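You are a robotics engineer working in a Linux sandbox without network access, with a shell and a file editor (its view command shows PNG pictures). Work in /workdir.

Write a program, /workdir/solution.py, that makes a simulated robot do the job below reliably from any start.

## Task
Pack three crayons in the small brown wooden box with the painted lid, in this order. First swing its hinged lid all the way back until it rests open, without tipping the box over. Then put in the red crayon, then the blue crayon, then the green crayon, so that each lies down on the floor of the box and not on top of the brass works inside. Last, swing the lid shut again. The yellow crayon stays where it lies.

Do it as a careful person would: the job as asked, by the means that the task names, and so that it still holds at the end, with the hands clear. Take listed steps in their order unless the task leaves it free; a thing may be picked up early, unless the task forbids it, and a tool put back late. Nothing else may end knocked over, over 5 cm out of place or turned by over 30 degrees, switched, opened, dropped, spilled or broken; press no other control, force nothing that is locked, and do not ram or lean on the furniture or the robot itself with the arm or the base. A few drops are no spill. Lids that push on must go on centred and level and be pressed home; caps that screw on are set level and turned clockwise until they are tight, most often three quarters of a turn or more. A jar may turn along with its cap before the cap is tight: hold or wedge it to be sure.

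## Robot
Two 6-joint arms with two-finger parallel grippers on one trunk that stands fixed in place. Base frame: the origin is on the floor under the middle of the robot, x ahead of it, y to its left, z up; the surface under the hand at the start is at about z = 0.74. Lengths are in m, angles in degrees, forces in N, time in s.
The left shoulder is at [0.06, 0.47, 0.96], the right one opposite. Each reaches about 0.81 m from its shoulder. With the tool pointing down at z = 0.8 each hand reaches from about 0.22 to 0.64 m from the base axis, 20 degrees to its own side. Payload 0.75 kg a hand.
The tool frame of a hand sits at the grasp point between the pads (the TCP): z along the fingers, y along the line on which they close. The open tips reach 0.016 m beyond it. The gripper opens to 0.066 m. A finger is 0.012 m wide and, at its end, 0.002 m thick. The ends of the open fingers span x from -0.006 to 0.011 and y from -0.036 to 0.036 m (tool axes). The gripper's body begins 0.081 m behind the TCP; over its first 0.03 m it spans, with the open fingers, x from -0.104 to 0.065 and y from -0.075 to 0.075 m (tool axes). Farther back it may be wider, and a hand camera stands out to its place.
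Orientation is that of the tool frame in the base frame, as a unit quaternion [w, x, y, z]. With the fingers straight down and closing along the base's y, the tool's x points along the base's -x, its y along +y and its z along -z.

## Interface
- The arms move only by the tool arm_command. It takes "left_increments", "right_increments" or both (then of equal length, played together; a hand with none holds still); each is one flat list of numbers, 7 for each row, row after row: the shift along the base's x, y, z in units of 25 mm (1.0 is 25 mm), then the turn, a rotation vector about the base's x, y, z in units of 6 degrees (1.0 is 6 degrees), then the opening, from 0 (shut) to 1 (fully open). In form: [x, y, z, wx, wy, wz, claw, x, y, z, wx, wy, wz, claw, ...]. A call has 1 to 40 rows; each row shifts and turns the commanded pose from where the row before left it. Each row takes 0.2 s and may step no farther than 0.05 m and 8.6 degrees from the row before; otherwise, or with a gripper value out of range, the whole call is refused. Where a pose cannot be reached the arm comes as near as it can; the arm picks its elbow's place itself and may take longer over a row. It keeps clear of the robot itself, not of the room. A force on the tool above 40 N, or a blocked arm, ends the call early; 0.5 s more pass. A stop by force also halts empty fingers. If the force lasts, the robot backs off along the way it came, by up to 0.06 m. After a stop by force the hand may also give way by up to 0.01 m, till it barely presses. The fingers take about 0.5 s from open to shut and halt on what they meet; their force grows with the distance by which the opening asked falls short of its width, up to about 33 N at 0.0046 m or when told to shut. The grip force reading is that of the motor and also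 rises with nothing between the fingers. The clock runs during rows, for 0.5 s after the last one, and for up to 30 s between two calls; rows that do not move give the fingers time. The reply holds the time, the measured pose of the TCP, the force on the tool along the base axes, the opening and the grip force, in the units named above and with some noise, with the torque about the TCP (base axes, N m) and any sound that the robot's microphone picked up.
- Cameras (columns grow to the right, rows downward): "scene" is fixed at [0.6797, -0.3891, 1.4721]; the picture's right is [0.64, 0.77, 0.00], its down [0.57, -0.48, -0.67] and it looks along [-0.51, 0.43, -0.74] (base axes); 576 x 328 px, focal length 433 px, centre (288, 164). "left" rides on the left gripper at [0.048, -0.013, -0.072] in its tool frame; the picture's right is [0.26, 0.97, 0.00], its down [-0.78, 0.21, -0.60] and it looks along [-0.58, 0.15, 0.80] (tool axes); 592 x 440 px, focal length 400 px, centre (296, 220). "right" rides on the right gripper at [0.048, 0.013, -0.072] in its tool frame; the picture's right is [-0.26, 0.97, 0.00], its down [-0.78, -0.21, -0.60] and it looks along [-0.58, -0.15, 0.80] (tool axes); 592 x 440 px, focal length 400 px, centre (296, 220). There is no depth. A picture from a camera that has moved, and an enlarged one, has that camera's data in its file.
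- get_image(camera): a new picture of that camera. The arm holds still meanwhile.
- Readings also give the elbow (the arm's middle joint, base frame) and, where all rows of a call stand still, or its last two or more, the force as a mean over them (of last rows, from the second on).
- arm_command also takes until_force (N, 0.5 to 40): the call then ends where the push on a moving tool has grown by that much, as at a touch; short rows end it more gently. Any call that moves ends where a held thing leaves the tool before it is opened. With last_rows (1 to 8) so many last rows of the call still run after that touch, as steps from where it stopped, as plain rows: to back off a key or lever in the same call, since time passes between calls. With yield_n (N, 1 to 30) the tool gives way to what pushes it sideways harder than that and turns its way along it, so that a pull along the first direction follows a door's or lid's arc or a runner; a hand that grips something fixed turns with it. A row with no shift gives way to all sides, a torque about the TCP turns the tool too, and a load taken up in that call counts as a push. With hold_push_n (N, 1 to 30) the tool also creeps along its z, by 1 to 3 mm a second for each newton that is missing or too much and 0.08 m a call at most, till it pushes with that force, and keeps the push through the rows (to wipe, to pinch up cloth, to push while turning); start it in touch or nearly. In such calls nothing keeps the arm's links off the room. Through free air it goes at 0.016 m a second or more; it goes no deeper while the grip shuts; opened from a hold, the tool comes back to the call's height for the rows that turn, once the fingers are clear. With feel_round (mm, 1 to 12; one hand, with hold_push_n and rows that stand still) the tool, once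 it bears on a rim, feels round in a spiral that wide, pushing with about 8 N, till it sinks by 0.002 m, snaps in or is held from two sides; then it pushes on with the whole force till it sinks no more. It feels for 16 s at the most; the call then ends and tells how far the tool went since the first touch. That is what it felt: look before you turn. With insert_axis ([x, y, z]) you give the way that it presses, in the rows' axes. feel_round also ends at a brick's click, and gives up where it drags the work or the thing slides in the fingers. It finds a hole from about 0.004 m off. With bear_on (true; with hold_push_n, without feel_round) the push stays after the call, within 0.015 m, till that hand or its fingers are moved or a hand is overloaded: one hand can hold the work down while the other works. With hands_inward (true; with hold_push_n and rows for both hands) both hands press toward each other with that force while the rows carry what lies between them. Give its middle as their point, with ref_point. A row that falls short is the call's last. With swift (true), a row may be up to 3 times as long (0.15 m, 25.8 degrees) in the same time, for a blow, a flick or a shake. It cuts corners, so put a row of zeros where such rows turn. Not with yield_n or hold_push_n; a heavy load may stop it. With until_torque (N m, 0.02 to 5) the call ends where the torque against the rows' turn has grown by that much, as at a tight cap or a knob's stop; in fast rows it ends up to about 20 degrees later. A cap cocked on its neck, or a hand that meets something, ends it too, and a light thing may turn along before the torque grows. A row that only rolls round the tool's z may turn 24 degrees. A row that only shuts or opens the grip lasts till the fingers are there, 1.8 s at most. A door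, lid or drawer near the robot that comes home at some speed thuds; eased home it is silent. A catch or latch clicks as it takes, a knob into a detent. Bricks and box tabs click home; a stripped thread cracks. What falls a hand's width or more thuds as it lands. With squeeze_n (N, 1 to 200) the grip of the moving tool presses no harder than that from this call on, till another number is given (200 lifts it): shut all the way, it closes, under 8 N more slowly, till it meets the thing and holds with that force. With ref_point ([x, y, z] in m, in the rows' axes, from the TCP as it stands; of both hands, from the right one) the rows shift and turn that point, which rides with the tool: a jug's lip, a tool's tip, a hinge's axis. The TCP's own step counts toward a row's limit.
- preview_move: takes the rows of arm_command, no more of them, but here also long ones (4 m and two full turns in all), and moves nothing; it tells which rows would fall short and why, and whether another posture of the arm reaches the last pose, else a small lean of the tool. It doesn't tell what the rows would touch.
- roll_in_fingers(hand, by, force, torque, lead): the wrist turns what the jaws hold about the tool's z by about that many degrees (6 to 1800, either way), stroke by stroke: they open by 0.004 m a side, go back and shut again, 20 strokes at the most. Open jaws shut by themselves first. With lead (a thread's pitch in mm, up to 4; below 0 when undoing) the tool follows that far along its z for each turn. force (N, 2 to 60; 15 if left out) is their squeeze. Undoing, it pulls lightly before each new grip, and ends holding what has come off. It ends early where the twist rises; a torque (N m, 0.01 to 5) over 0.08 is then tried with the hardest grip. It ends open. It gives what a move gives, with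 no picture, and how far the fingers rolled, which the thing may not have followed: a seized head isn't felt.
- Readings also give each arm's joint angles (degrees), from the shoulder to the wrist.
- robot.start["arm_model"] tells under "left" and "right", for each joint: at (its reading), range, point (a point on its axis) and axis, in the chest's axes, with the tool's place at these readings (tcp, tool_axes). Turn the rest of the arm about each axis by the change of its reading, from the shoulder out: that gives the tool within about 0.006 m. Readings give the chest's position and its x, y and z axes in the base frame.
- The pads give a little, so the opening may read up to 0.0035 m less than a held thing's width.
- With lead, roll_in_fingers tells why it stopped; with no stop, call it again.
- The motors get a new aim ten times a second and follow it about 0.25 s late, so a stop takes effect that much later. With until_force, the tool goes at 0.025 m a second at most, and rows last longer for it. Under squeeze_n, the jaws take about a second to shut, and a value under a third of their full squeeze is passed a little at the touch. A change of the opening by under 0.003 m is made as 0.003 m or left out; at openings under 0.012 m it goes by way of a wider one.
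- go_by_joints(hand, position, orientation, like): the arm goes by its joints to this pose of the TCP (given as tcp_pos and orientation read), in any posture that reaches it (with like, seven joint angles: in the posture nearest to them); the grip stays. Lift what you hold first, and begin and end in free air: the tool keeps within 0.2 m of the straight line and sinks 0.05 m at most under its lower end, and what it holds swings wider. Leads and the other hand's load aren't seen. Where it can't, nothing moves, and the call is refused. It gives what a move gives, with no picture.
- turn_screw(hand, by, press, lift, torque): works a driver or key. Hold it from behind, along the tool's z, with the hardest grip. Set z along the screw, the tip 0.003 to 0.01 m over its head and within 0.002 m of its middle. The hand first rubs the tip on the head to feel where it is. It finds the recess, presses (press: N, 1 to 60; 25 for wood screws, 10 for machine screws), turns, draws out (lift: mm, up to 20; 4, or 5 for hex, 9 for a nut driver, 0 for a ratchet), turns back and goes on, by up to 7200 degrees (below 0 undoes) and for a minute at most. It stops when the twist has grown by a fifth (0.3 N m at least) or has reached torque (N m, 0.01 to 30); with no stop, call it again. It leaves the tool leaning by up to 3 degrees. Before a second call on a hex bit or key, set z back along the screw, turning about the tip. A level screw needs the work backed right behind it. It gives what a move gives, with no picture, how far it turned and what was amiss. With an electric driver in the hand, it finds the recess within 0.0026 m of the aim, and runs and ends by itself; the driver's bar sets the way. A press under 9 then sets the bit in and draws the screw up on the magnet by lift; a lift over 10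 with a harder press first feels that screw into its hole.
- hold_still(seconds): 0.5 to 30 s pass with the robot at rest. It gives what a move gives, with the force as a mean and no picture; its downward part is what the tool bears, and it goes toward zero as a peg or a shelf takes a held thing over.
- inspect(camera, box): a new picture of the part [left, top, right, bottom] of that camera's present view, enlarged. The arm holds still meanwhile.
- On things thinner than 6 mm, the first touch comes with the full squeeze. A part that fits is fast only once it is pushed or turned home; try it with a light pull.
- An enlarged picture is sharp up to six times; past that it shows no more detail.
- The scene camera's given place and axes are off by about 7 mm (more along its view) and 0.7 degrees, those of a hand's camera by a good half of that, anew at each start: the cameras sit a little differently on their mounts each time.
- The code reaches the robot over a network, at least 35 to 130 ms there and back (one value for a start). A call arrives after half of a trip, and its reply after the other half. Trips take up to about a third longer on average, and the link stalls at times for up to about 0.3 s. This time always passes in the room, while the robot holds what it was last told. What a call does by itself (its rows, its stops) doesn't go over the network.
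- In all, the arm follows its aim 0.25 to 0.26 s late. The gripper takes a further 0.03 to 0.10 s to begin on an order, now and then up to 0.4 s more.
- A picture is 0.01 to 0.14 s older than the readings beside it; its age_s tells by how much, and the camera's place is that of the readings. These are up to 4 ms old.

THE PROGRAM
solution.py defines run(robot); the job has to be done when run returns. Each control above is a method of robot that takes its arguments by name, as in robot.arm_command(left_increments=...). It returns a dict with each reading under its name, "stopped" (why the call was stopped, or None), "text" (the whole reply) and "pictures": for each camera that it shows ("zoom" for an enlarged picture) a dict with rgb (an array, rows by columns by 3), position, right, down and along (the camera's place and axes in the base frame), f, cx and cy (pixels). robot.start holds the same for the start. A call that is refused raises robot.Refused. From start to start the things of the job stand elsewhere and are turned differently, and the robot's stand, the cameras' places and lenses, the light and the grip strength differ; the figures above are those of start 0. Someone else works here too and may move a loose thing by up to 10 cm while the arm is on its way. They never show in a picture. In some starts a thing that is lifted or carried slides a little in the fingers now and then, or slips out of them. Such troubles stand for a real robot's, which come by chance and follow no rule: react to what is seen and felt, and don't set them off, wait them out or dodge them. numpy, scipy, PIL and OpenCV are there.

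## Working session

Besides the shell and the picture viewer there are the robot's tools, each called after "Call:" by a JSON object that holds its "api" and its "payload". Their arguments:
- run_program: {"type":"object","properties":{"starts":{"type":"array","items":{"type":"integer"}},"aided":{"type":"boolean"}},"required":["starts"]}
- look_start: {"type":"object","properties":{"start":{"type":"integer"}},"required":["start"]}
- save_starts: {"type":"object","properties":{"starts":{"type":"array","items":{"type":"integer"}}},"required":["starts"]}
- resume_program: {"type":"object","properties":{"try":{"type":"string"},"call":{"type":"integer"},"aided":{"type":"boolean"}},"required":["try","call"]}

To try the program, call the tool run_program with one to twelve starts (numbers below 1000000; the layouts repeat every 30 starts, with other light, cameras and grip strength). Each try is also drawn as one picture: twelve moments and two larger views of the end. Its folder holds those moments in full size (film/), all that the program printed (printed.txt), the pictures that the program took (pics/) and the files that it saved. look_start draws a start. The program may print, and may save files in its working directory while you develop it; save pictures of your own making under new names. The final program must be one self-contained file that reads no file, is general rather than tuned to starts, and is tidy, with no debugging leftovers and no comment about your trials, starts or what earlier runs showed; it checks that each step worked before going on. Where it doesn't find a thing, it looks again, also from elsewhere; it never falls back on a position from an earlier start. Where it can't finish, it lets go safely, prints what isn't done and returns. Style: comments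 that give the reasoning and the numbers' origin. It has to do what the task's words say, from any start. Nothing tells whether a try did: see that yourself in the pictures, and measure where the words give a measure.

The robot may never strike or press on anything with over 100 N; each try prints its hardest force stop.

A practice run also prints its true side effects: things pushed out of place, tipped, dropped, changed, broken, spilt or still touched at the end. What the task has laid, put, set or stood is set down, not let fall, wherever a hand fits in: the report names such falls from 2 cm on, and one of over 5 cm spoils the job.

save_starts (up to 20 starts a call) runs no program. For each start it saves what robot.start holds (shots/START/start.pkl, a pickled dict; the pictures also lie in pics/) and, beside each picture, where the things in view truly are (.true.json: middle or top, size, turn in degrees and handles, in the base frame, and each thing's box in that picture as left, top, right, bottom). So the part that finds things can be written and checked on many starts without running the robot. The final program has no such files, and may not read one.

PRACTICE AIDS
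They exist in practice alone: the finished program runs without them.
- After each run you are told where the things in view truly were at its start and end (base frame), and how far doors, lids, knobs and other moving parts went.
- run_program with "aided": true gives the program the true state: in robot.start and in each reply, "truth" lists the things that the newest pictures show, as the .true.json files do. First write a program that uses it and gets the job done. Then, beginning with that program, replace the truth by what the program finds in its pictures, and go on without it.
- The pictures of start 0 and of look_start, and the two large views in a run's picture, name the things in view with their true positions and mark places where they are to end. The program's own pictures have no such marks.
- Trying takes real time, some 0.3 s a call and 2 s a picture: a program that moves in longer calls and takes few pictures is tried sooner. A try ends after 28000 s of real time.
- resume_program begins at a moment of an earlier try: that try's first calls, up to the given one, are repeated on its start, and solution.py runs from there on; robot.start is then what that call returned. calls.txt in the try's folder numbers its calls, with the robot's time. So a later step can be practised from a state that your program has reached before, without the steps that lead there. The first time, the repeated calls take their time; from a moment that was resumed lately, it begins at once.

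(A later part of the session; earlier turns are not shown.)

```bash
cd /workdir; cat src/p1_geom.py src/p2*.py
```

```text
import contextlib
import copy
import itertools

import cv2
import numpy as np
from scipy import ndimage
from scipy.spatial.transform import Rotation

DEG = np.pi / 180
MM = 1e-3
EX, EY, EZ = np.eye(3)
HANDS = ("left", "right")
def note(*a, **k): pass #DEV


# ---------------------------------------------------------------------------
# Poses (4 x 4 matrices; all of these also take stacks of them)
# ---------------------------------------------------------------------------

def unit(v):
    v = np.asarray(v, float)
    return v / (np.linalg.norm(v, axis=-1, keepdims=True) + 1e-12)


def length(v):
    return np.linalg.norm(v, axis=-1)


def shift(v):
    v = np.asarray(v, float)
    pose = np.tile(np.eye(4), v.shape[:-1] + (1, 1))
    pose[..., :3, 3] = v
    return pose


def turn(axis, angle=1.0):
    """Rotation about an axis through the origin, or by a rotation vector."""
    v = np.asarray(axis, float) * np.asarray(angle, float)[..., None]
    pose = shift(np.zeros_like(v))
    pose[..., :3, :3] = Rotation.from_rotvec(v.reshape(-1, 3)).as_matrix().reshape(v.shape + (3,))
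    return pose


def rotation_vector(pose):
    flat = Rotation.from_matrix(pose[..., :3, :3].reshape(-1, 3, 3)).as_rotvec()
    return flat.reshape(pose.shape[:-2] + (3,))


def inverse(pose):
    return np.linalg.inv(pose)


def origin(pose):
    return pose[..., :3, 3]


def carry(pose, points):
    """A point (3) or points (n x 3) of a pose's frame, in the frame around it."""
    points = np.asarray(points, float)
    if points.ndim == 1:
        return pose[..., :3, :3] @ points + origin(pose)
    return points @ np.swapaxes(pose[..., :3, :3], -1, -2) + origin(pose)[..., None, :]


def small_motion(six):
    return shift(six[:3]) @ turn(six[3:6])


# ---------------------------------------------------------------------------
# The arm
# ---------------------------------------------------------------------------

# Link lengths and joint ranges as in robot.start["arm_model"].
SHOULDER = {"left": np.array([0.06, 0.47, 0.96]), "right": np.array([0.06, -0.47, 0.96])}
UPPER_ARM, FOREARM, WRIST_TO_TCP = 0.30586, 0.3, 0.19972
ELBOW_KINK = 11.226 * DEG
FULL_OPENING = 0.066
DOWN = turn(EY, np.pi)


def forward(hand, q):
    """Tool pose for waist, shoulder, elbow, forearm roll, wrist pitch and wrist roll."""
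    q = np.moveaxis(np.asarray(q, float), -1, 0)
    upper = UPPER_ARM * np.array([np.sin(ELBOW_KINK), 0, np.cos(ELBOW_KINK)])
    return (shift(SHOULDER[hand]) @ turn(EZ, q[0]) @ turn(EY, q[1]) @ shift(upper)
            @ turn(EY, q[2]) @ shift(FOREARM * EZ) @ turn(EZ, q[3]) @ turn(EY, q[4])
            @ turn(EZ, q[5]) @ shift(WRIST_TO_TCP * EZ))


def joints(hand, tool):
    """The elbow-up solution; out of reach it comes with a straight elbow."""
    wrist = carry(tool, -WRIST_TO_TCP * EZ) - SHOULDER[hand]
    waist = np.arctan2(wrist[..., 1], wrist[..., 0])
    cosine = (length(wrist) ** 2 - UPPER_ARM ** 2 - FOREARM ** 2) / (2 * UPPER_ARM * FOREARM)
    bend = np.arccos(np.clip(cosine, -1, 1))
    upper = (np.arctan2(length(wrist[..., :2]), wrist[..., 2])
             - np.arctan2(FOREARM * np.sin(bend), UPPER_ARM + FOREARM * np.cos(bend)))
    m = turn(EY, -upper - bend) @ turn(EZ, -waist) @ tool
    return np.stack([waist, upper - ELBOW_KINK, bend + ELBOW_KINK,
                     np.arctan2(m[..., 1, 2], m[..., 0, 2]),
                     np.arccos(np.clip(m[..., 2, 2], -1, 1)),
                     np.arctan2(m[..., 2, 1], -m[..., 2, 0])], axis=-1)


def tcp_slope(hand, q):
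    """For each joint, how the TCP moves with it."""
    return (origin(forward(hand, q + 1e-5 * np.eye(6))) - origin(forward(hand, q))) / 1e-5


def nominal_mount(hand):
    """The hand camera in the tool frame, as the pictures' data give it."""
    side = 1 if hand == "left" else -1
    along = unit([-0.5768, 0.1530 * side, 0.8024])
    right = unit(np.cross(along, EZ))
    mount = shift([0.0484, -0.0128 * side, -0.0725])
    mount[:3, :3] = np.stack([right, np.cross(along, right), along], axis=1)
    return mount


# ---------------------------------------------------------------------------
# Shapes (sizes measured in calibrated pictures)
# ---------------------------------------------------------------------------

def block(x, y, z):
    """Low and high corner of a cuboid, from three ranges in mm."""
    return np.array([x, y, z], float).T * MM


def corners(cuboid):
    return np.array(list(itertools.product(*cuboid.T)))


def grown(cuboid, by):
    return cuboid + np.array([[-by], [by]])


def lattice(cuboid, counts):
    return np.array(list(itertools.product(*map(np.linspace, *cuboid, counts))))


def distance_to(cuboid, points):
    """Signed distance of points from a cuboid."""
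    d = np.maximum(cuboid[0] - points, points - cuboid[1])
    return length(np.maximum(d, 0)) + np.minimum(d.max(-1), 0)


# Box frame: origin on the table under the box's middle, x along the hinge
# towards the crank, y towards the hinge, z up. Lid and tab are given shut.
TABLE_Z = 0.74
BODY = block((-80, 80), (-55, 55), (0, 70))
HOLLOW = block((-72, 72), (-47, 47), (20, 70))
LID = block((-80.2, 80.2), (-55.2, 55.3), (70.5, 81))
TAB = block((-19.6, 19.6), (-68.2, -55), (74, 79.5))
COMB = block((-49.3, 49.3), (-34.2, -12), (31, 34))
BARREL_AXIS, BARREL_RADIUS, BARREL_HALF = np.array([0, 16.5, 39]) * MM, 11 * MM, 50 * MM
HINGE = np.array([0, 55.2, 69.8]) * MM
LID_OPEN = 100 * DEG
ROUNDING = {"body": 4 * MM, "lid": 4.2 * MM, "tab": 2.4 * MM}

# Crayon frame: origin in its middle, x towards the point.
CRAYON_HALF, CRAYON_RADIUS, CONE_START = 45 * MM, 5 * MM, 31 * MM
CRAYON = block((-45, 45), (-5, 5), (-5, 5))
BAND = np.array([-31.8, -17.8]) * MM

# The sewing machine, from the table under its middle with y towards its blue head.
MACHINE_BED = block((-90, 90), (-200, 205), (0, 60))
MACHINE_HEAD = block((-45, 45), (73, 145), (135, 255))
MACHINE_FRAME = block((-55, 55), (-200, 145), (60, 265))
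MACHINE_LEVER = block((5, 35), (120, 185), (110, 140))

# The robot's own deck (base frame), and a finger from its pad's plane outward (tool frame).
DECK = block((-250, 185), (-620, 620), (780, 835))
FINGER_END = np.array([(8, 0, 16), (-1.8, 0, 16), (8, 2, 16), (-1.8, 2, 16)]) * MM
FINGER_WAIST = np.array([(24, 5.5, -44), (-23, 5, -44), (20.2, 27.8, -44), (-18, 27.8, -44)]) * MM
FINGER_ROOT = np.array([(26, 8, -60), (-23, 8, -81), (26, 38, -62), (-18, 42, -81)]) * MM


def lid_pose(angle):
    return shift(HINGE) @ turn(-EX, angle) @ shift(-HINGE)


def on_table(place):
    """The pose for x, y and a turn about the vertical."""
    return shift(place * [1, 1, 0] + TABLE_Z * EZ) @ turn(EZ, place[..., 2])


def crayon_pose(place):
    """The pose for x, y, z, the heading of the point and how far it dips."""
    return shift(place[..., :3]) @ turn(EZ, place[..., 3]) @ turn(EY, place[..., 4])


def crayon_place(pose):
    x, y, z = pose[:3, 0]
    return np.array([*origin(pose), np.arctan2(y, x), np.arctan2(-z, np.hypot(x, y))])


def along_crayon(millimetres):
    return np.outer(millimetres, MM * EX)


def both_fingers(points, opening):
    return [(points + opening / 2 * EY) * [1, side, 1] for side in (-1, 1)]


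def gripper_spheres(hand):
    """Centres and radii that cover the gripper behind its fingers (tool frame)."""
    rail = [(x, y, -96, 16) for x in (-8, 20) for y in (-47, -24, 0, 24, 47)]
    rail += [(x, y, z, 2) for x in (-18, 30) for y in (-60, 60) for z in (-83, -110)]
    cameras = [(54, -14 if hand == "left" else 14, -81, 13), (-76, 0, -112, 31), (-42, 0, -125, 25)]
    wrist = [(0, 0, -135, 34), (0, 0, -168, 36), (-32, 0, -172, 30), (0, 0, -200, 38)]
    return np.array(rail + cameras + wrist) * MM


def elbow(hand, q):
    reach, rise = np.sin(q[..., 1] + ELBOW_KINK), np.cos(q[..., 1] + ELBOW_KINK)
    return SHOULDER[hand] + UPPER_ARM * np.stack(
        [reach * np.cos(q[..., 0]), reach * np.sin(q[..., 0]), rise], axis=-1)


def optimise(score, crowd, spread, rounds=6, bounds=(-np.inf, np.inf), keep=24, brood=16):
    """The best of a crowd of candidates that is bred on with ever smaller steps, and its score."""
    rng = np.random.default_rng(len(crowd))
    values = score(crowd)
    for k in range(rounds):
        best = np.argsort(-values)[:keep]
        young = np.repeat(crowd[best], brood, axis=0)
        young = np.clip(young + rng.normal(size=young.shape) * spread * 0.65 ** k, *bounds)
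        crowd, values = np.vstack([crowd[best], young]), np.hstack([values[best], score(young)])
    return crowd[values.argmax()], values.max()


def scatter(low, high, count):
    return np.random.default_rng(count).uniform(low, high, (count, len(low)))


# ---------------------------------------------------------------------------
# Pictures, and fitting the outlines of known shapes to them
# ---------------------------------------------------------------------------

class View:
    """A picture with its lens. `pose` is the best guess of the camera's true pose."""

    def __init__(self, picture, camera, q=None):
        self.camera, self.q, self.shades = camera, q, {}
        self.rgb = cv2.GaussianBlur(np.asarray(picture["rgb"], np.float32), (0, 0), 0.8)
        self.size = np.array(self.rgb.shape[1::-1])
        self.f = picture["f"]
        self.centre = np.array([picture["cx"], picture["cy"]]) - 0.5
        self.stated = shift(picture["position"])
        axes = np.stack([picture[k] for k in ("right", "down", "along")], axis=1)
        self.stated[:3, :3] = Rotation.from_matrix(axes).as_matrix()
        self.pose = self.stated
        self.hidden = np.zeros(self.rgb.shape[:2], np.uint8)

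    def pixels(self, local):
        return local[..., :2] / np.maximum(local[..., 2:], 0.005) * self.f + self.centre

    def project(self, points):
        return self.pixels(carry(inverse(self.pose), points))

    def rays(self, uv):
        xy = (np.asarray(uv, float) - self.centre) / self.f
        return unit(np.concatenate([xy, np.ones_like(xy[..., :1])], -1) @ self.pose[:3, :3].T)

    def at_height(self, uv, z):
        rays, eye = self.rays(uv), origin(self.pose)
        return eye + rays * (z - eye[2]) / np.minimum(rays[..., 2:], -1e-3)

    def hide(self, local, margin):
        """Mark the convex hull of these points (camera frame) as covered by the robot."""
        hull = cv2.convexHull(np.clip(self.pixels(local), -5000, 5000).astype(np.int32))
        cv2.fillConvexPoly(self.hidden, hull, 1)
        cv2.polylines(self.hidden, [hull], True, 1, 2 * margin)

    def shows(self, uv, border=3):
        inside = ((uv >= border) & (uv <= self.size - 1 - border)).all(-1)
        col, row = np.moveaxis(np.clip(uv, 0, self.size - 1).astype(int), -1, 0)
        return inside & (self.hidden[row, col] == 0)


def sample(image, uv):
    flat = np.clip(uv, -1e4, 1e4).reshape(1, -1, 2).astype(np.float32)
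    parts = [cv2.remap(image, part, None, cv2.INTER_LINEAR, borderMode=cv2.BORDER_REPLICATE)
             for part in np.array_split(flat, 1 + flat.shape[1] // 32000, axis=1)]
    return np.hstack(parts).reshape(uv.shape[:-1] + image.shape[2:])


FINGER_EDGE, WALL_EDGE, LID_EDGE, BRASS_EDGE, STEEL_EDGE, BAND_EDGE = range(6)
WAX_EDGE = {"red": 6, "green": 7, "blue": 8}


def edge_strength(view, uv, normals, kinds, offsets):
    """How well each place along each outward normal looks like that kind of edge."""
    spots = uv[:, None] + normals[:, None] * offsets[:, None]
    inner = sample(view.rgb, spots - 1.25 * normals[:, None])
    outer = sample(view.rgb, spots + 1.25 * normals[:, None])
    # Scaled so that a step counts about the same in shade as in full light.
    step = (outer - inner) / np.sqrt((inner + outer).mean(-1, keepdims=True) + 20)
    red, green, blue = np.moveaxis(step, -1, 0)
    # A shadow keeps the ratio of green to red, so this step ignores it.
    yellower = 2.5 * (green - red * (inner + outer + 10)[..., 1] / (inner + outer + 15)[..., 0])
    purer = 12 * (inner / (inner.sum(-1, keepdims=True) + 15) - outer / (outer.sum(-1, keepdims=True) + 15))
    strength = np.choose(kinds[:, None], [
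        np.maximum(red, green),                    # fingers are darker than all else
        yellower,
        np.maximum(green, 1.3 * (green - blue)),   # the lacquer is dark, or in glare less yellow
        -yellower,
        -0.5 * blue,
        -0.3 * (red + green + blue),
        *np.moveaxis(purer, -1, 0)])
    return np.maximum(strength, 0), view.shows(spots)


def fit_outline(view, outline, mean, cov, tolerance=0.3 * MM):
    """Bayesian fit of a shape's parameters to the edges in a picture.

    outline(x) samples the visible edges and returns place (the samples' places in
    the camera frame as a function of the parameters), their outward normals in the
    picture, their kinds and their weights. The result is the new mean and covariance,
    the share of samples that met an edge, and the number of those.
    """
    rng = np.random.default_rng(0)
    values, vectors = np.linalg.eigh(cov)
    root = vectors * np.sqrt(np.maximum(values, 0))
    identity = np.eye(len(mean))

    def linearise(z):
        place, normals, kinds, weights = outline(mean + root @ z)
        local = place(mean + root @ z)
        uv = view.pixels(local)
        slope = np.stack([((view.pixels(place(mean + root @ (z + 1e-3 * e))) - uv) * normals).sum(1)
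                          for e in identity], axis=1) / 1e-3
        noise = 0.3 ** 2 + (tolerance * view.f / local[:, 2]) ** 2
        return uv, normals, kinds, slope, weights / noise

    def search(z, spread):
        """Particle search, from blurred edges to sharp ones; gives a few distinct optima."""
        uv, normals, kinds, slope, _ = linearise(z)
        if len(uv) < 12:
            return []
        sigma = spread * np.median(length(slope))
        reach = int(np.clip(4 * sigma, 6, 110))
        strength, _ = edge_strength(view, uv, normals, kinds, np.arange(-reach, reach + 1.0))
        strength = strength / (strength + 0.7)
        basis = np.linalg.svd(slope, full_matrices=False)[2][:7]
        crowd = spread * 1.2 * rng.normal(size=(3000, len(basis))) @ basis
        blur = max(sigma / 3, 1.0)
        while True:
            bell = np.exp(-0.5 * (np.arange(-int(3 * blur), int(3 * blur) + 1) / blur) ** 2)
            wide = np.exp(ndimage.grey_dilation(np.log(strength + 0.02), structure=np.log(bell)[None]))
            index = np.clip(np.rint(crowd @ slope.T).astype(int) + reach, 0, 2 * reach)
            score = wide[np.arange(len(uv)), index].mean(1) - 0.002 * ((z + crowd) ** 2).sum(1)
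            crowd = crowd[np.argsort(-score)[:60]]
            if blur <= 1.0:
                break
            blur = max(blur * 0.6, 1.0)
            seen = slope @ basis.T
            leeway = np.linalg.inv(seen.T @ seen / len(uv) / (0.6 * blur) ** 2
                                   + np.eye(len(basis)) / (0.5 * spread) ** 2)
            steps = rng.normal(size=(1440, len(basis))) @ np.linalg.cholesky(leeway).T @ basis
            crowd = np.vstack([crowd, np.repeat(crowd, 24, axis=0) + steps])
        return [z + crowd[0]]

    def polish(z):
        """Robust Gauss-Newton steps onto the nearest strong edges."""
        for width in (2.5, 1.5, 1.0, 1.0):
            uv, normals, kinds, slope, weights = linearise(z)
            if len(uv) < 12:
                return mean, cov, 0.0, 0
            offsets = np.arange(-3 * width, 3 * width + 0.1, 0.2)
            strength, shown = edge_strength(view, uv, normals, kinds, offsets)
            peak = (strength == ndimage.maximum_filter1d(strength, 9, axis=1)) & shown
            peak[:, [0, -1]] = False
            merit = strength * peak * np.exp(-0.5 * (offsets / (1.5 * width)) ** 2)
            miss, found = offsets[merit.argmax(1)], merit.max(1) > 0.35
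            step = np.zeros_like(z)
            for _ in range(4):
                w = weights * found / (1 + ((miss - slope @ step) / width) ** 2) ** 2
                information = identity + slope.T @ (slope * w[:, None])
                step = np.linalg.solve(information, slope.T @ (w * miss) - z)
            z = z + step
        met = found & (np.abs(miss - slope @ step) < 1.5)
        return mean + root @ z, root @ np.linalg.inv(information) @ root.T, met.mean(), met.sum()

    starts = search(np.zeros(len(mean)), 1.0)
    # A large first step slides the samples along their edges, so search once more from there.
    starts += [z for first in list(starts) for z in search(first, 0.5)]
    return max((polish(z) for z in starts), key=lambda fit: fit[2], default=(mean, cov, 0.0, 0))


def outward_normals(view, local, along, outward):
    """Picture normals of edges that run `along` and face `outward` (camera frame)."""
    uv = view.pixels(local)
    tangent = unit(view.pixels(local + 1e-4 * along) - uv)
    normals = np.stack([tangent[:, 1], -tangent[:, 0]], axis=1)
    facing = ((view.pixels(local + 1e-4 * outward) - uv) * normals).sum(1)
    return normals * np.where(facing < 0, -1, 1)[:, None]


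def rod_side(a, b, radius, eye, towards, spacing):
    """Samples on that silhouette line of a rod which lies on the side `towards`."""
    count = max(3, int(length(b - a) / spacing))
    side = unit(np.cross(b - a, a - eye))
    side *= 1 if side @ towards > 0 else -1
    points = a + np.outer((np.arange(count) + 0.5) / count, b - a) + radius * side
    return np.hstack([points, np.tile([*unit(b - a), *side], (count, 1))])


def cuboid_silhouette(cuboid, radius, eye, spacing):
    """Silhouette lines of a cuboid with rounded edges: rows of point, direction, outward."""
    core = grown(cuboid, -radius)
    lines = []
    for axis, i, j in itertools.product(range(3), (0, 1), (0, 1)):
        u, v = (axis + 1) % 3, (axis + 2) % 3
        ends = core.copy()
        ends[:, u], ends[:, v] = core[i, u], core[j, v]
        out_u, out_v = 2 * i - 1, 2 * j - 1
        if ((eye[u] - cuboid[i, u]) * out_u > 0) != ((eye[v] - cuboid[j, v]) * out_v > 0):
            towards = np.eye(3)[u] * out_u + np.eye(3)[v] * out_v
            lines.append(rod_side(*ends, radius, eye, towards, spacing))
    return lines


def blocked_by(cuboid, eye, points, beyond=1.0):
    """Whether the sight lines to these points (or so much farther) pass through a cuboid."""
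    low, high = ((corner - eye) / (points - eye + 1e-12) for corner in cuboid)
    enter, leave = np.minimum(low, high).max(-1), np.maximum(low, high).min(-1)
    return (enter < leave) & (enter < beyond) & (leave > 0)


def seen_inside_box(eye, lid_angle, points):
    """Whether points in the box can be seen past its rim and lid (all in the box frame)."""
    at_rim = points + (eye - points) * (HOLLOW[1, 2] - points[..., 2:]) / (eye[..., 2:] - points[..., 2:])
    to_lid = inverse(lid_pose(lid_angle))
    return (((np.abs(at_rim[..., :2]) < HOLLOW[1, :2] + MM).all(-1) | (points[..., 2] > HOLLOW[1, 2]))
            & ~blocked_by(LID, carry(to_lid, eye), carry(to_lid, points))
            & ~blocked_by(TAB, carry(to_lid, eye), carry(to_lid, points)))


def box_outline(view, box_in_camera, lid_angle):
    """The box's outline for fit_outline; both arguments are functions of the parameters."""

    def outline(x):
        pose, lid = box_in_camera(x), lid_pose(lid_angle(x))
        eye = origin(inverse(pose))
        lid_eye = carry(inverse(lid), eye)
        barrel = BARREL_AXIS + np.outer([-1, 1], (BARREL_HALF - 3 * MM) * EX)
        across = np.cross(EX, BARREL_AXIS - eye)
        parts = [
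            (WALL_EDGE, False, cuboid_silhouette(BODY, ROUNDING["body"], eye, 4 * MM)),
            (LID_EDGE, True, cuboid_silhouette(LID, ROUNDING["lid"], lid_eye, 4 * MM)),
            (BRASS_EDGE, True, cuboid_silhouette(TAB, ROUNDING["tab"], lid_eye, 2 * MM)),
            (BRASS_EDGE, False, [rod_side(*barrel, BARREL_RADIUS, eye, s * across, 6 * MM)
                                 for s in (-1, 1)]),
            # The comb's rear edge is broken up by its teeth.
            (STEEL_EDGE, False, [line for line in cuboid_silhouette(COMB, 0, eye, 2.5 * MM)
                                 if line[:, 1].min() < COMB[1, 1] - MM and abs(line[0, 5]) < 0.5])]
        # Errors along one line are alike, so a line counts as three samples at most.
        rows = np.vstack([np.hstack([line, np.tile([kind, on_lid, min(0.25, 3 / len(line))],
                                                   (len(line), 1))])
                          for kind, on_lid, lines in parts for line in lines])
        kinds, on_lid = rows[:, 9].astype(int), rows[:, 10:11] > 0
        points, along, outward = (np.where(on_lid, moved, own) for own, moved in (
            (rows[:, :3], carry(lid, rows[:, :3])),
            (rows[:, 3:6], rows[:, 3:6] @ lid[:3, :3].T), (rows[:, 6:9], rows[:, 6:9] @ lid[:3, :3].T)))

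        # Wood in front of wood shows no edge, so such samples need a clear view beyond as well.
        beside = points + 2.1 * MM * outward
        beside_lid = carry(inverse(lid), beside)
        wood = (kinds == WALL_EDGE) | (kinds == LID_EDGE)
        depth = np.where(wood, 9.0, 0.995)
        clear = ~(blocked_by(BODY, eye, beside, depth) | blocked_by(LID, lid_eye, beside_lid, depth)
                  | blocked_by(TAB, lid_eye, beside_lid, depth))
        works = ~wood & ~on_lid[:, 0]
        keep = np.where(works, seen_inside_box(eye, lid_angle(x), beside), clear)
        local = carry(pose, points)
        keep &= view.shows(view.pixels(local), 5) & (local[:, 2] > 0.03)
        own, moves = rows[keep, :3], on_lid[keep]

        def place(y):
            return carry(box_in_camera(y), np.where(moves, carry(lid_pose(lid_angle(y)), own), own))

        normals = outward_normals(view, local[keep], along[keep] @ pose[:3, :3].T,
                                  outward[keep] @ pose[:3, :3].T)
        return place, normals, kinds[keep], rows[keep, 11]

    return outline


def rigid_outline(view, in_camera, edges, seen=lambda x, points: True):
    """An outline for fit_outline; edges(eye) lists the kind and the samples of each line."""

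    def outline(x):
        pose = in_camera(x)
        rows = np.vstack([np.hstack([line, np.tile([kind, min(0.5, 3 / len(line))], (len(line), 1))])
                          for kind, line in edges(origin(inverse(pose)))])
        local = carry(pose, rows[:, :3])
        keep = view.shows(view.pixels(local), 4) & (local[:, 2] > 0.03) & seen(x, rows[:, :3])
        rows = rows[keep]
        normals = outward_normals(view, local[keep], rows[:, 3:6] @ pose[:3, :3].T,
                                  rows[:, 6:9] @ pose[:3, :3].T)
        return lambda y: carry(in_camera(y), rows[:, :3]), normals, rows[:, 9].astype(int), rows[:, 10]

    return outline


def finger_edges(eye):
    """The three edges of each fully open finger that its camera sees against the room."""
    lines = np.array([[(8.4, 2.86, 14), (15.14, 17.05, -19), (0, 1000, 0)],
                      [(6.5, 0, 16), (-0.3, 0, 16), (0, 0, 1000)],
                      [(-2.5, 0.2, 14), (-15.92, 3.84, -24), (0, -1000, 0)]]) * MM
    for (a, b, outward), side in itertools.product(lines, (-1, 1)):
        a, b = ((end + FULL_OPENING / 2 * EY) * [1, side, 1] for end in (a, b))
        yield FINGER_EDGE, rod_side(a, b, 0, eye, outward * [1, side, 1], length(b - a) / 14.5)


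def crayon_edges(colour, eye):
    """A crayon's flanks, its cone, the rim of its blunt end and the borders of its paper band."""
    facing, wax = unit(eye * [0, 1, 1]), WAX_EDGE[colour]
    across = np.cross(EX, facing)
    for side in (across, -across):
        for a, b in ((-CRAYON_HALF + 2 * MM, BAND[0] - 2 * MM), (BAND[1] + 3 * MM, CONE_START - 2 * MM)):
            yield wax, rod_side(a * EX, b * EX, CRAYON_RADIUS, eye, side, 2 * MM)
        yield wax, rod_side(34 * MM * EX + 4 * MM * side, 44 * MM * EX + 1.2 * MM * side,
                            0, eye, side, 2 * MM)
    arc = unit(facing + np.outer(np.linspace(-0.7, 0.7, 7), across))
    rim = -1 if eye[0] < -CRAYON_HALF else 1
    for kind, x, way, half in ((BAND_EDGE, BAND[0], -1, 1), (BAND_EDGE, BAND[1], 1, 1),
                               (wax, -CRAYON_HALF, -1, 0.9 * rim)):
        yield kind, np.hstack([x * EX + half * CRAYON_RADIUS * arc, np.cross(EX, arc),
                               np.tile(way * EX, (len(arc), 1))])
```

```bash
cd /workdir; cat src/p3*.py src/p4*.py
```

```text
# ---------------------------------------------------------------------------
# Finding things by their colours
# ---------------------------------------------------------------------------

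# Range of hue in degrees and least saturation. In balanced pictures the table's hue
# is 27 to 32 and that of the box 14 to 20, or down to -10 where the window glares on it.
SHADES = {"lacquer": (-30, 23.5, 0.07), "table": (24, 37, 0.2), "brass": (40, 70, 0.12),
          "red": (-22, 10, 0.42), "blue": (198, 250, 0.3), "green": (75, 165, 0.25),
          "yellow": (37, 62, 0.4), "enamel": (165, 215, 0.09)}


def ramp(x, low, high):
    return np.clip((x - low) / (high - low), 0, 1)


def green_gain(rgb):
    """The gain on green that brings the table's hue to 30 degrees; None if little table shows."""
    red, green, blue = np.moveaxis(rgb[::3, ::3], -1, 0)
    hue = 60 * (green - blue) / np.maximum(red - blue, 1)
    wood = (blue < 0.7 * red) & (blue > 0.25 * red) & (red > 70) & (red < 245) & (np.abs(hue - 32) < 10)
    return np.median((red + blue)[wood] / 2 / green[wood]) if wood.mean() > 0.08 else None


def shade_map(view, name):
    """How much each pixel has that shade, from 0 to 1; "pale" is the log of the least channel."""
    if name not in view.shades:
        hue, saturation, value = cv2.split(cv2.cvtColor(view.rgb, cv2.COLOR_RGB2HSV))
        if name == "pale":
            shade = np.log(view.rgb.min(-1) + 10)
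        elif name == "white":
            shade = ramp(saturation, 0.25, 0.15) * ramp(value, 60, 100)
        else:
            low, high, least = SHADES[name]
            # Wood turns yellower in the shade, where it is also more saturated.
            hue = hue - 13 * (saturation - 0.55) - (low + high) / 2
            shade = (ramp((high - low) / 2 - np.abs((hue + 180) % 360 - 180), -2.5, 2.5)
                     * ramp(saturation, 0.7 * least, 1.3 * least) * ramp(saturation * value, 6, 16))
        view.shades[name] = shade.astype(np.float32)
    return view.shades[name]


def evidence(view, name, points, chance, counts=True):
    """Mean excess of a shade over chance at these points; unseen points say nothing."""
    uv = view.project(points)
    return ((sample(shade_map(view, name), uv) - chance) * (view.shows(uv, 1) & counts)).mean(-1)


def halo(view, poses, name, cuboid, gap):
    """Evidence of a shade just outside a cuboid's silhouette."""
    outer = grown(cuboid, gap)
    points = lattice(outer, (5, 5, 3))
    points = points[(np.isclose(points, outer[0]) | np.isclose(points, outer[1])).sum(1) >= 2]
    eyes = carry(inverse(poses), origin(view.pose))[:, None]
    return evidence(view, name, carry(poses, points), 0.1, ~blocked_by(grown(cuboid, gap / 3), eyes, points))


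def find_machine(views, before=None):
    """The pose of the sewing machine, the one tall thing next to the work, or None."""
    head = lattice(grown(MACHINE_HEAD, -10 * MM), (3, 3, 3))
    white = np.vstack([lattice(block((-82, 82), (-180, 197), (60, 60)), (2, 8, 1)),
                       lattice(block((-25, 25), (-170, 30), (230, 230)), (2, 4, 1))])

    def score(places):
        poses = on_table(places)
        return sum(evidence(view, "enamel", carry(poses, head), 0.3)
                   - halo(view, poses, "enamel", MACHINE_HEAD, 20 * MM)
                   + 0.5 * evidence(view, "white", carry(poses, white), 0.6)
                   - evidence(view, "table", carry(poses, white), 0)
                   + halo(view, poses, "table", MACHINE_BED, 20 * MM) for view in views)

    place, value = optimise(score, scatter([0.3, -0.8, -np.pi], [0.9, 0.8, np.pi], 8000),
                            [0.04, 0.04, 0.3], rounds=7, keep=40)
    return on_table(place) if value > 0.55 else before


def box_score(view, poses, lid_angle):
    """How much a picture looks like the box in each of these poses: about 0.7 at best."""
    walls = lattice(grown(BODY, -6 * MM), (5, 4, 2))
    walls = walls[(np.abs(walls[:, :2]) > 0.8 * BODY[1, :2]).any(1)]
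    plain = np.vstack([lattice(block((-72, 72), (-47, -36), (80, 80)), (6, 2, 1)),
                       lattice(block((-8, 22), (-15, 47), (80, 80)), (2, 4, 1))])
    flowers = np.array([(-60, 37, 81), (-72, 15, 81), (-60, -8, 81), (-37, 28, 81), (-50, 3, 81)]) * MM
    tab = lattice(block((-16, 16), (-65, -59), (78, 78)), (6, 2, 1))
    lids, shut = poses @ lid_pose(lid_angle), lid_angle < 20 * DEG
    wood = np.concatenate([carry(poses, walls), carry(lids, plain)], axis=1)
    around = np.array([BODY[0], LID[1]]) if shut else BODY
    marks = (-evidence(view, "lacquer", carry(lids, flowers), 0.5) if shut
             else evidence(view, "brass", carry(poses, BARREL_AXIS + along_crayon(range(-40, 41, 20))), 0.2))
    body = (evidence(view, "lacquer", wood, 0.25) - 0.4 * evidence(view, "red", wood, 0)
            + 0.3 * evidence(view, "white", carry(lids, plain), 0)   # glare can bleach the whole lid
            - halo(view, poses, "lacquer", around, 12 * MM))
    return body + ramp(body, 0, 0.2) * (0.2 * halo(view, poses, "table", around, 12 * MM) + 0.15 * marks
                                        + 0.2 * evidence(view, "brass", carry(lids, tab), 0.3))


def find_box(views, lid_angle):
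    """The box's most likely x, y and turn within the arms' reach, and its score."""
    def score(places):
        return sum(box_score(view, on_table(places), lid_angle) for view in views)

    place, _ = optimise(score, scatter([0.2, -0.5, -np.pi], [0.8, 0.5, np.pi], 4000), [0.02, 0.02, 0.4], 2)
    return optimise(score, place + scatter([-0.035, -0.035, -np.pi], [0.035, 0.035, np.pi], 3000),
                    [0.006, 0.006, 0.12], keep=40)


def crayon_score(view, colour, poses, seen=None):
    """How much a picture looks like a crayon in each of these poses: 1 at best, 0 if unseen."""
    wax = along_crayon([-42, -37, -13, -6, 1, 8, 15, 22, 29, 35, 40])
    band = along_crayon([-28, -25, -22])
    axis = carry(poses, np.vstack([wax, band, along_crayon([-53, -60, 52, 59])]))
    across = unit(np.cross(poses[:, :3, 0], origin(poses) - origin(view.pose)))[:, None]
    flanks = [axis[:, 1:12:2] + side * 11 * MM * across for side in (-1, 1)]
    points = np.concatenate([axis, *flanks], axis=1)
    uv = view.project(points)
    shown = view.shows(uv, 1) & (seen(points) if seen else True)
    shade, pale = sample(shade_map(view, colour), uv), sample(shade_map(view, "pale"), uv)
    on_wax, on_band, outside = slice(0, 11), slice(11, 14), slice(14, None)
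    wax_pale = (pale * shown)[:, on_wax].sum(1) / np.maximum(shown[:, on_wax].sum(1), 1)
    paper = ramp(pale[:, on_band] - wax_pale[:, None], 0.2, 1.0) * (1 - 0.5 * shade[:, on_band])
    coloured = ((shade - 0.35) * shown)[:, on_wax].mean(1)
    return (coloured + np.clip(coloured, 0, 0.5) * ((paper - 0.3) * shown[:, on_band]).mean(1)
            - 0.8 * (shade * shown)[:, outside].mean(1))


def find_crayon_on_table(view, colour):
    """The place (as for crayon_pose) and score of the best match within the arms' reach."""
    rows, columns = np.nonzero((shade_map(view, colour) > 0.5) & (view.hidden == 0))
    spots = view.at_height(np.stack([columns, rows], axis=1), TABLE_Z + CRAYON_RADIUS)
    spots = spots[distance_to(block((150, 800), (-600, 600), (0, 1000)), spots) < 0]
    if len(spots) < 8:
        return None, 0.0
    # One seed for each 6 mm of table, so that a near blotch cannot crowd out a far crayon.
    spots = spots[np.unique(np.rint(spots / (6 * MM)), axis=0, return_index=True)[1]]
    spots = spots[::1 + len(spots) // 1200]
    seeds = np.array([[*spot, heading, 0] for spot in spots for heading in np.arange(24) * 15 * DEG])
    around = lattice(block((-40, 40), (-20, 20), (-5, -5)), (4, 2, 1))

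    def score(places):
        # The cloth's flowers and leaves have the crayons' colours too, but no table around them.
        poses = crayon_pose(places)
        return crayon_score(view, colour, poses) + 0.4 * evidence(view, "table", carry(poses, around), 1)

    return optimise(score, seeds, [4 * MM, 4 * MM, 0, 7 * DEG, 0], keep=60)


def find_crayon_in_box(views, colour, box, seen):
    """The same for a crayon lying or leaning anywhere in the box; seen belongs to each view."""
    def score(places):
        poses = crayon_pose(places)
        sunk = np.maximum(3 * MM - distance_to_box(carry(poses, along_crayon([-38, -12, 12, 34]))), 0).max(1)
        return np.mean([crayon_score(view, colour, box @ poses, shown) for view, shown in zip(views, seen)],
                       axis=0) - 40 * sunk

    lying = [[*middle, np.arctan2(*inward[:2]) + way, 0] for middle, inward in SLOTS.values() for way in (0, np.pi)]
    spread = np.array([14 * MM, 7 * MM, 5 * MM, 5 * DEG, 2 * DEG])
    crowds = (np.vstack([place + scatter(-spread * [1, 1, 0, 1, 1], spread, 250) for place in lying]),
              scatter([-0.07, -0.05, 0.025, -np.pi, -0.8], [0.07, 0.05, 0.078, np.pi, 0.8], 20000))
    place, value = max((optimise(score, crowd, [4 * MM, 4 * MM, 4 * MM, 8 * DEG, 8 * DEG], 7, keep=50)
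                        for crowd in crowds), key=lambda found: found[1])
    return crayon_place(box @ crayon_pose(place)), value


# ---------------------------------------------------------------------------
# One Kalman estimate of the cameras' and arms' errors and of where things are
# ---------------------------------------------------------------------------

# What is left of an arm's error after constant joint offsets; it fades over
# about this much joint travel.
STRAY = np.array([1.5 * MM] * 3 + [0.35 * DEG] * 3)
STRAY_TRAVEL = 60 * DEG
BOX_GUESS = [0.02, 0.02, 8 * DEG]   # how far off a search by colour may be


class Belief:
    def __init__(self):
        # The spreads are those that the robot's description gives.
        spreads = {"scene": [7 * MM, 7 * MM, 12 * MM] + [0.6 * DEG] * 3,
                   "box": [0] * 3, "lid": [0], "crayon": [0] * 5}
        for hand in HANDS:
            spreads[hand, "mount"] = [4 * MM] * 3 + [0.35 * DEG] * 3
            spreads[hand, "joints"] = np.array([1, 1, 1.2, 2.5, 2.5, 3]) * DEG
            spreads[hand, "stray"] = STRAY
        ends = np.cumsum([len(spread) for spread in spreads.values()])
        self.part = {name: slice(end - len(spreads[name]), end) for name, end in zip(spreads, ends)}
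        self.mean = np.zeros(ends[-1])
        self.cov = np.diag(np.concatenate(list(spreads.values())) ** 2)
        self.last_q = {}
        # The joints' errors tilt the hand by degrees, but leave the fingertips within millimetres.
        for hand in HANDS:
            part = self.part[hand, "joints"]
            slope = tcp_slope(hand, joints(hand, shift([0.4, SHOULDER[hand][1] / 4, 0.9]) @ DOWN)) / (8 * MM)
            self.cov[part, part] = np.linalg.inv(np.linalg.inv(self.cov[part, part]) + slope @ slope.T)

    def get(self, name, x=None):
        return (self.mean if x is None else x)[self.part[name]]

    def reset(self, name, value, spread):
        part = self.part[name]
        self.mean[part], self.cov[part], self.cov[:, part] = value, 0, 0
        self.loosen(name, spread)

    def loosen(self, name, spread):
        self.cov[self.part[name], self.part[name]] += np.diag(np.square(spread))

    def copy(self):
        return copy.deepcopy(self)

    def adopt(self, other):
        self.mean, self.cov = other.mean, other.cov

    def arm_moved(self, hand, q):
        kept = np.exp(-length(q - self.last_q.get(hand, q)) / STRAY_TRAVEL)
        part, self.last_q[hand] = self.part[hand, "stray"], q
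        self.mean[part] *= kept
        self.cov[part] *= kept
        self.cov[:, part] *= kept
        self.loosen((hand, "stray"), STRAY * np.sqrt(1 - kept ** 2))

    def tool(self, hand, q, x=None):
        """Where the tool truly is at these joint readings."""
        return forward(hand, q + self.get((hand, "joints"), x)) @ small_motion(self.get((hand, "stray"), x))

    def readings(self, hand, tool):
        """The joint readings at which the tool truly is in this pose."""
        stray = small_motion(self.get((hand, "stray")))
        return joints(hand, tool @ inverse(stray)) - self.get((hand, "joints"))

    def mount(self, hand, x=None):
        return nominal_mount(hand) @ small_motion(self.get((hand, "mount"), x))

    def camera(self, view, x=None):
        if view.camera == "scene":
            return view.stated @ small_motion(self.get("scene", x))
        return self.tool(view.camera, view.q, x) @ self.mount(view.camera, x)

    def box(self, x=None):
        return on_table(self.get("box", x))

    def lid(self, x=None):
        return self.get("lid", x)[0]

    def absorb(self, view, outline, tolerance=0.3 * MM, least=0.5):
        """Update from a picture if enough of the outline fits; gives the share that does."""
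        mean, cov, share, count = fit_outline(view, outline, self.mean, self.cov, tolerance)
        if share < least or count < 15:
            return 0.0
        self.mean, self.cov = mean, cov
        return share

    def see_fingers(self, view):
        outline = rigid_outline(view, lambda x: inverse(self.mount(view.camera, x)), finger_edges)
        return self.absorb(view, outline, 0.05 * MM, 0.6)

    def see_box(self, view):
        return self.absorb(view, box_outline(view, lambda x: inverse(self.camera(view, x)) @ self.box(x),
                                             self.lid), 0.45 * MM)

    def see_crayon(self, view, colour, frame=lambda x: np.eye(4), seen=None):
        """The crayon's place counts in the given frame; seen tells which base points show."""
        def pose(x):
            return frame(x) @ crayon_pose(self.get("crayon", x))

        return self.absorb(view, rigid_outline(
            view, lambda x: inverse(self.camera(view, x)) @ pose(x), lambda eye: crayon_edges(colour, eye),
            lambda x, points: seen(carry(pose(x), points)) if seen else True), 0.4 * MM, 0.4)


def mask_fingers(view, mount, opening):
    for finger in both_fingers(np.vstack([FINGER_END, FINGER_WAIST, FINGER_ROOT]), opening):
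        view.hide(carry(inverse(mount), finger), 3)


def mask_robot(view, postures, machine):
    """Mark what the deck, the arms (hand: joint angles) and the sewing machine cover in a scene picture."""
    to_camera, cube = inverse(view.pose), corners(block((-1, 1), (-1, 1), (-1, 1))) / MM

    def cover(points):
        local = carry(to_camera, points)
        if (local[:, 2] > 0.05).any():
            view.hide(local[local[:, 2] > 0.05], 2)

    cover(lattice(DECK, (8, 20, 2)))
    if machine is not None:
        cover(carry(machine, corners(grown(MACHINE_HEAD, -10 * MM))))
    for hand, q in postures.items():
        tool = forward(hand, q)
        for finger in both_fingers(np.vstack([FINGER_END, FINGER_ROOT]), FULL_OPENING):
            cover(carry(tool, np.vstack([finger, finger * [1, 0, 1]])))
        for *centre, radius in gripper_spheres(hand):
            cover(carry(tool, centre + 0.85 * radius * cube))
        for end in (SHOULDER[hand], carry(tool, -WRIST_TO_TCP * EZ)):
            cover(np.vstack([spot + 25 * MM * cube for spot in np.linspace(end, elbow(hand, q), 6)]))
```

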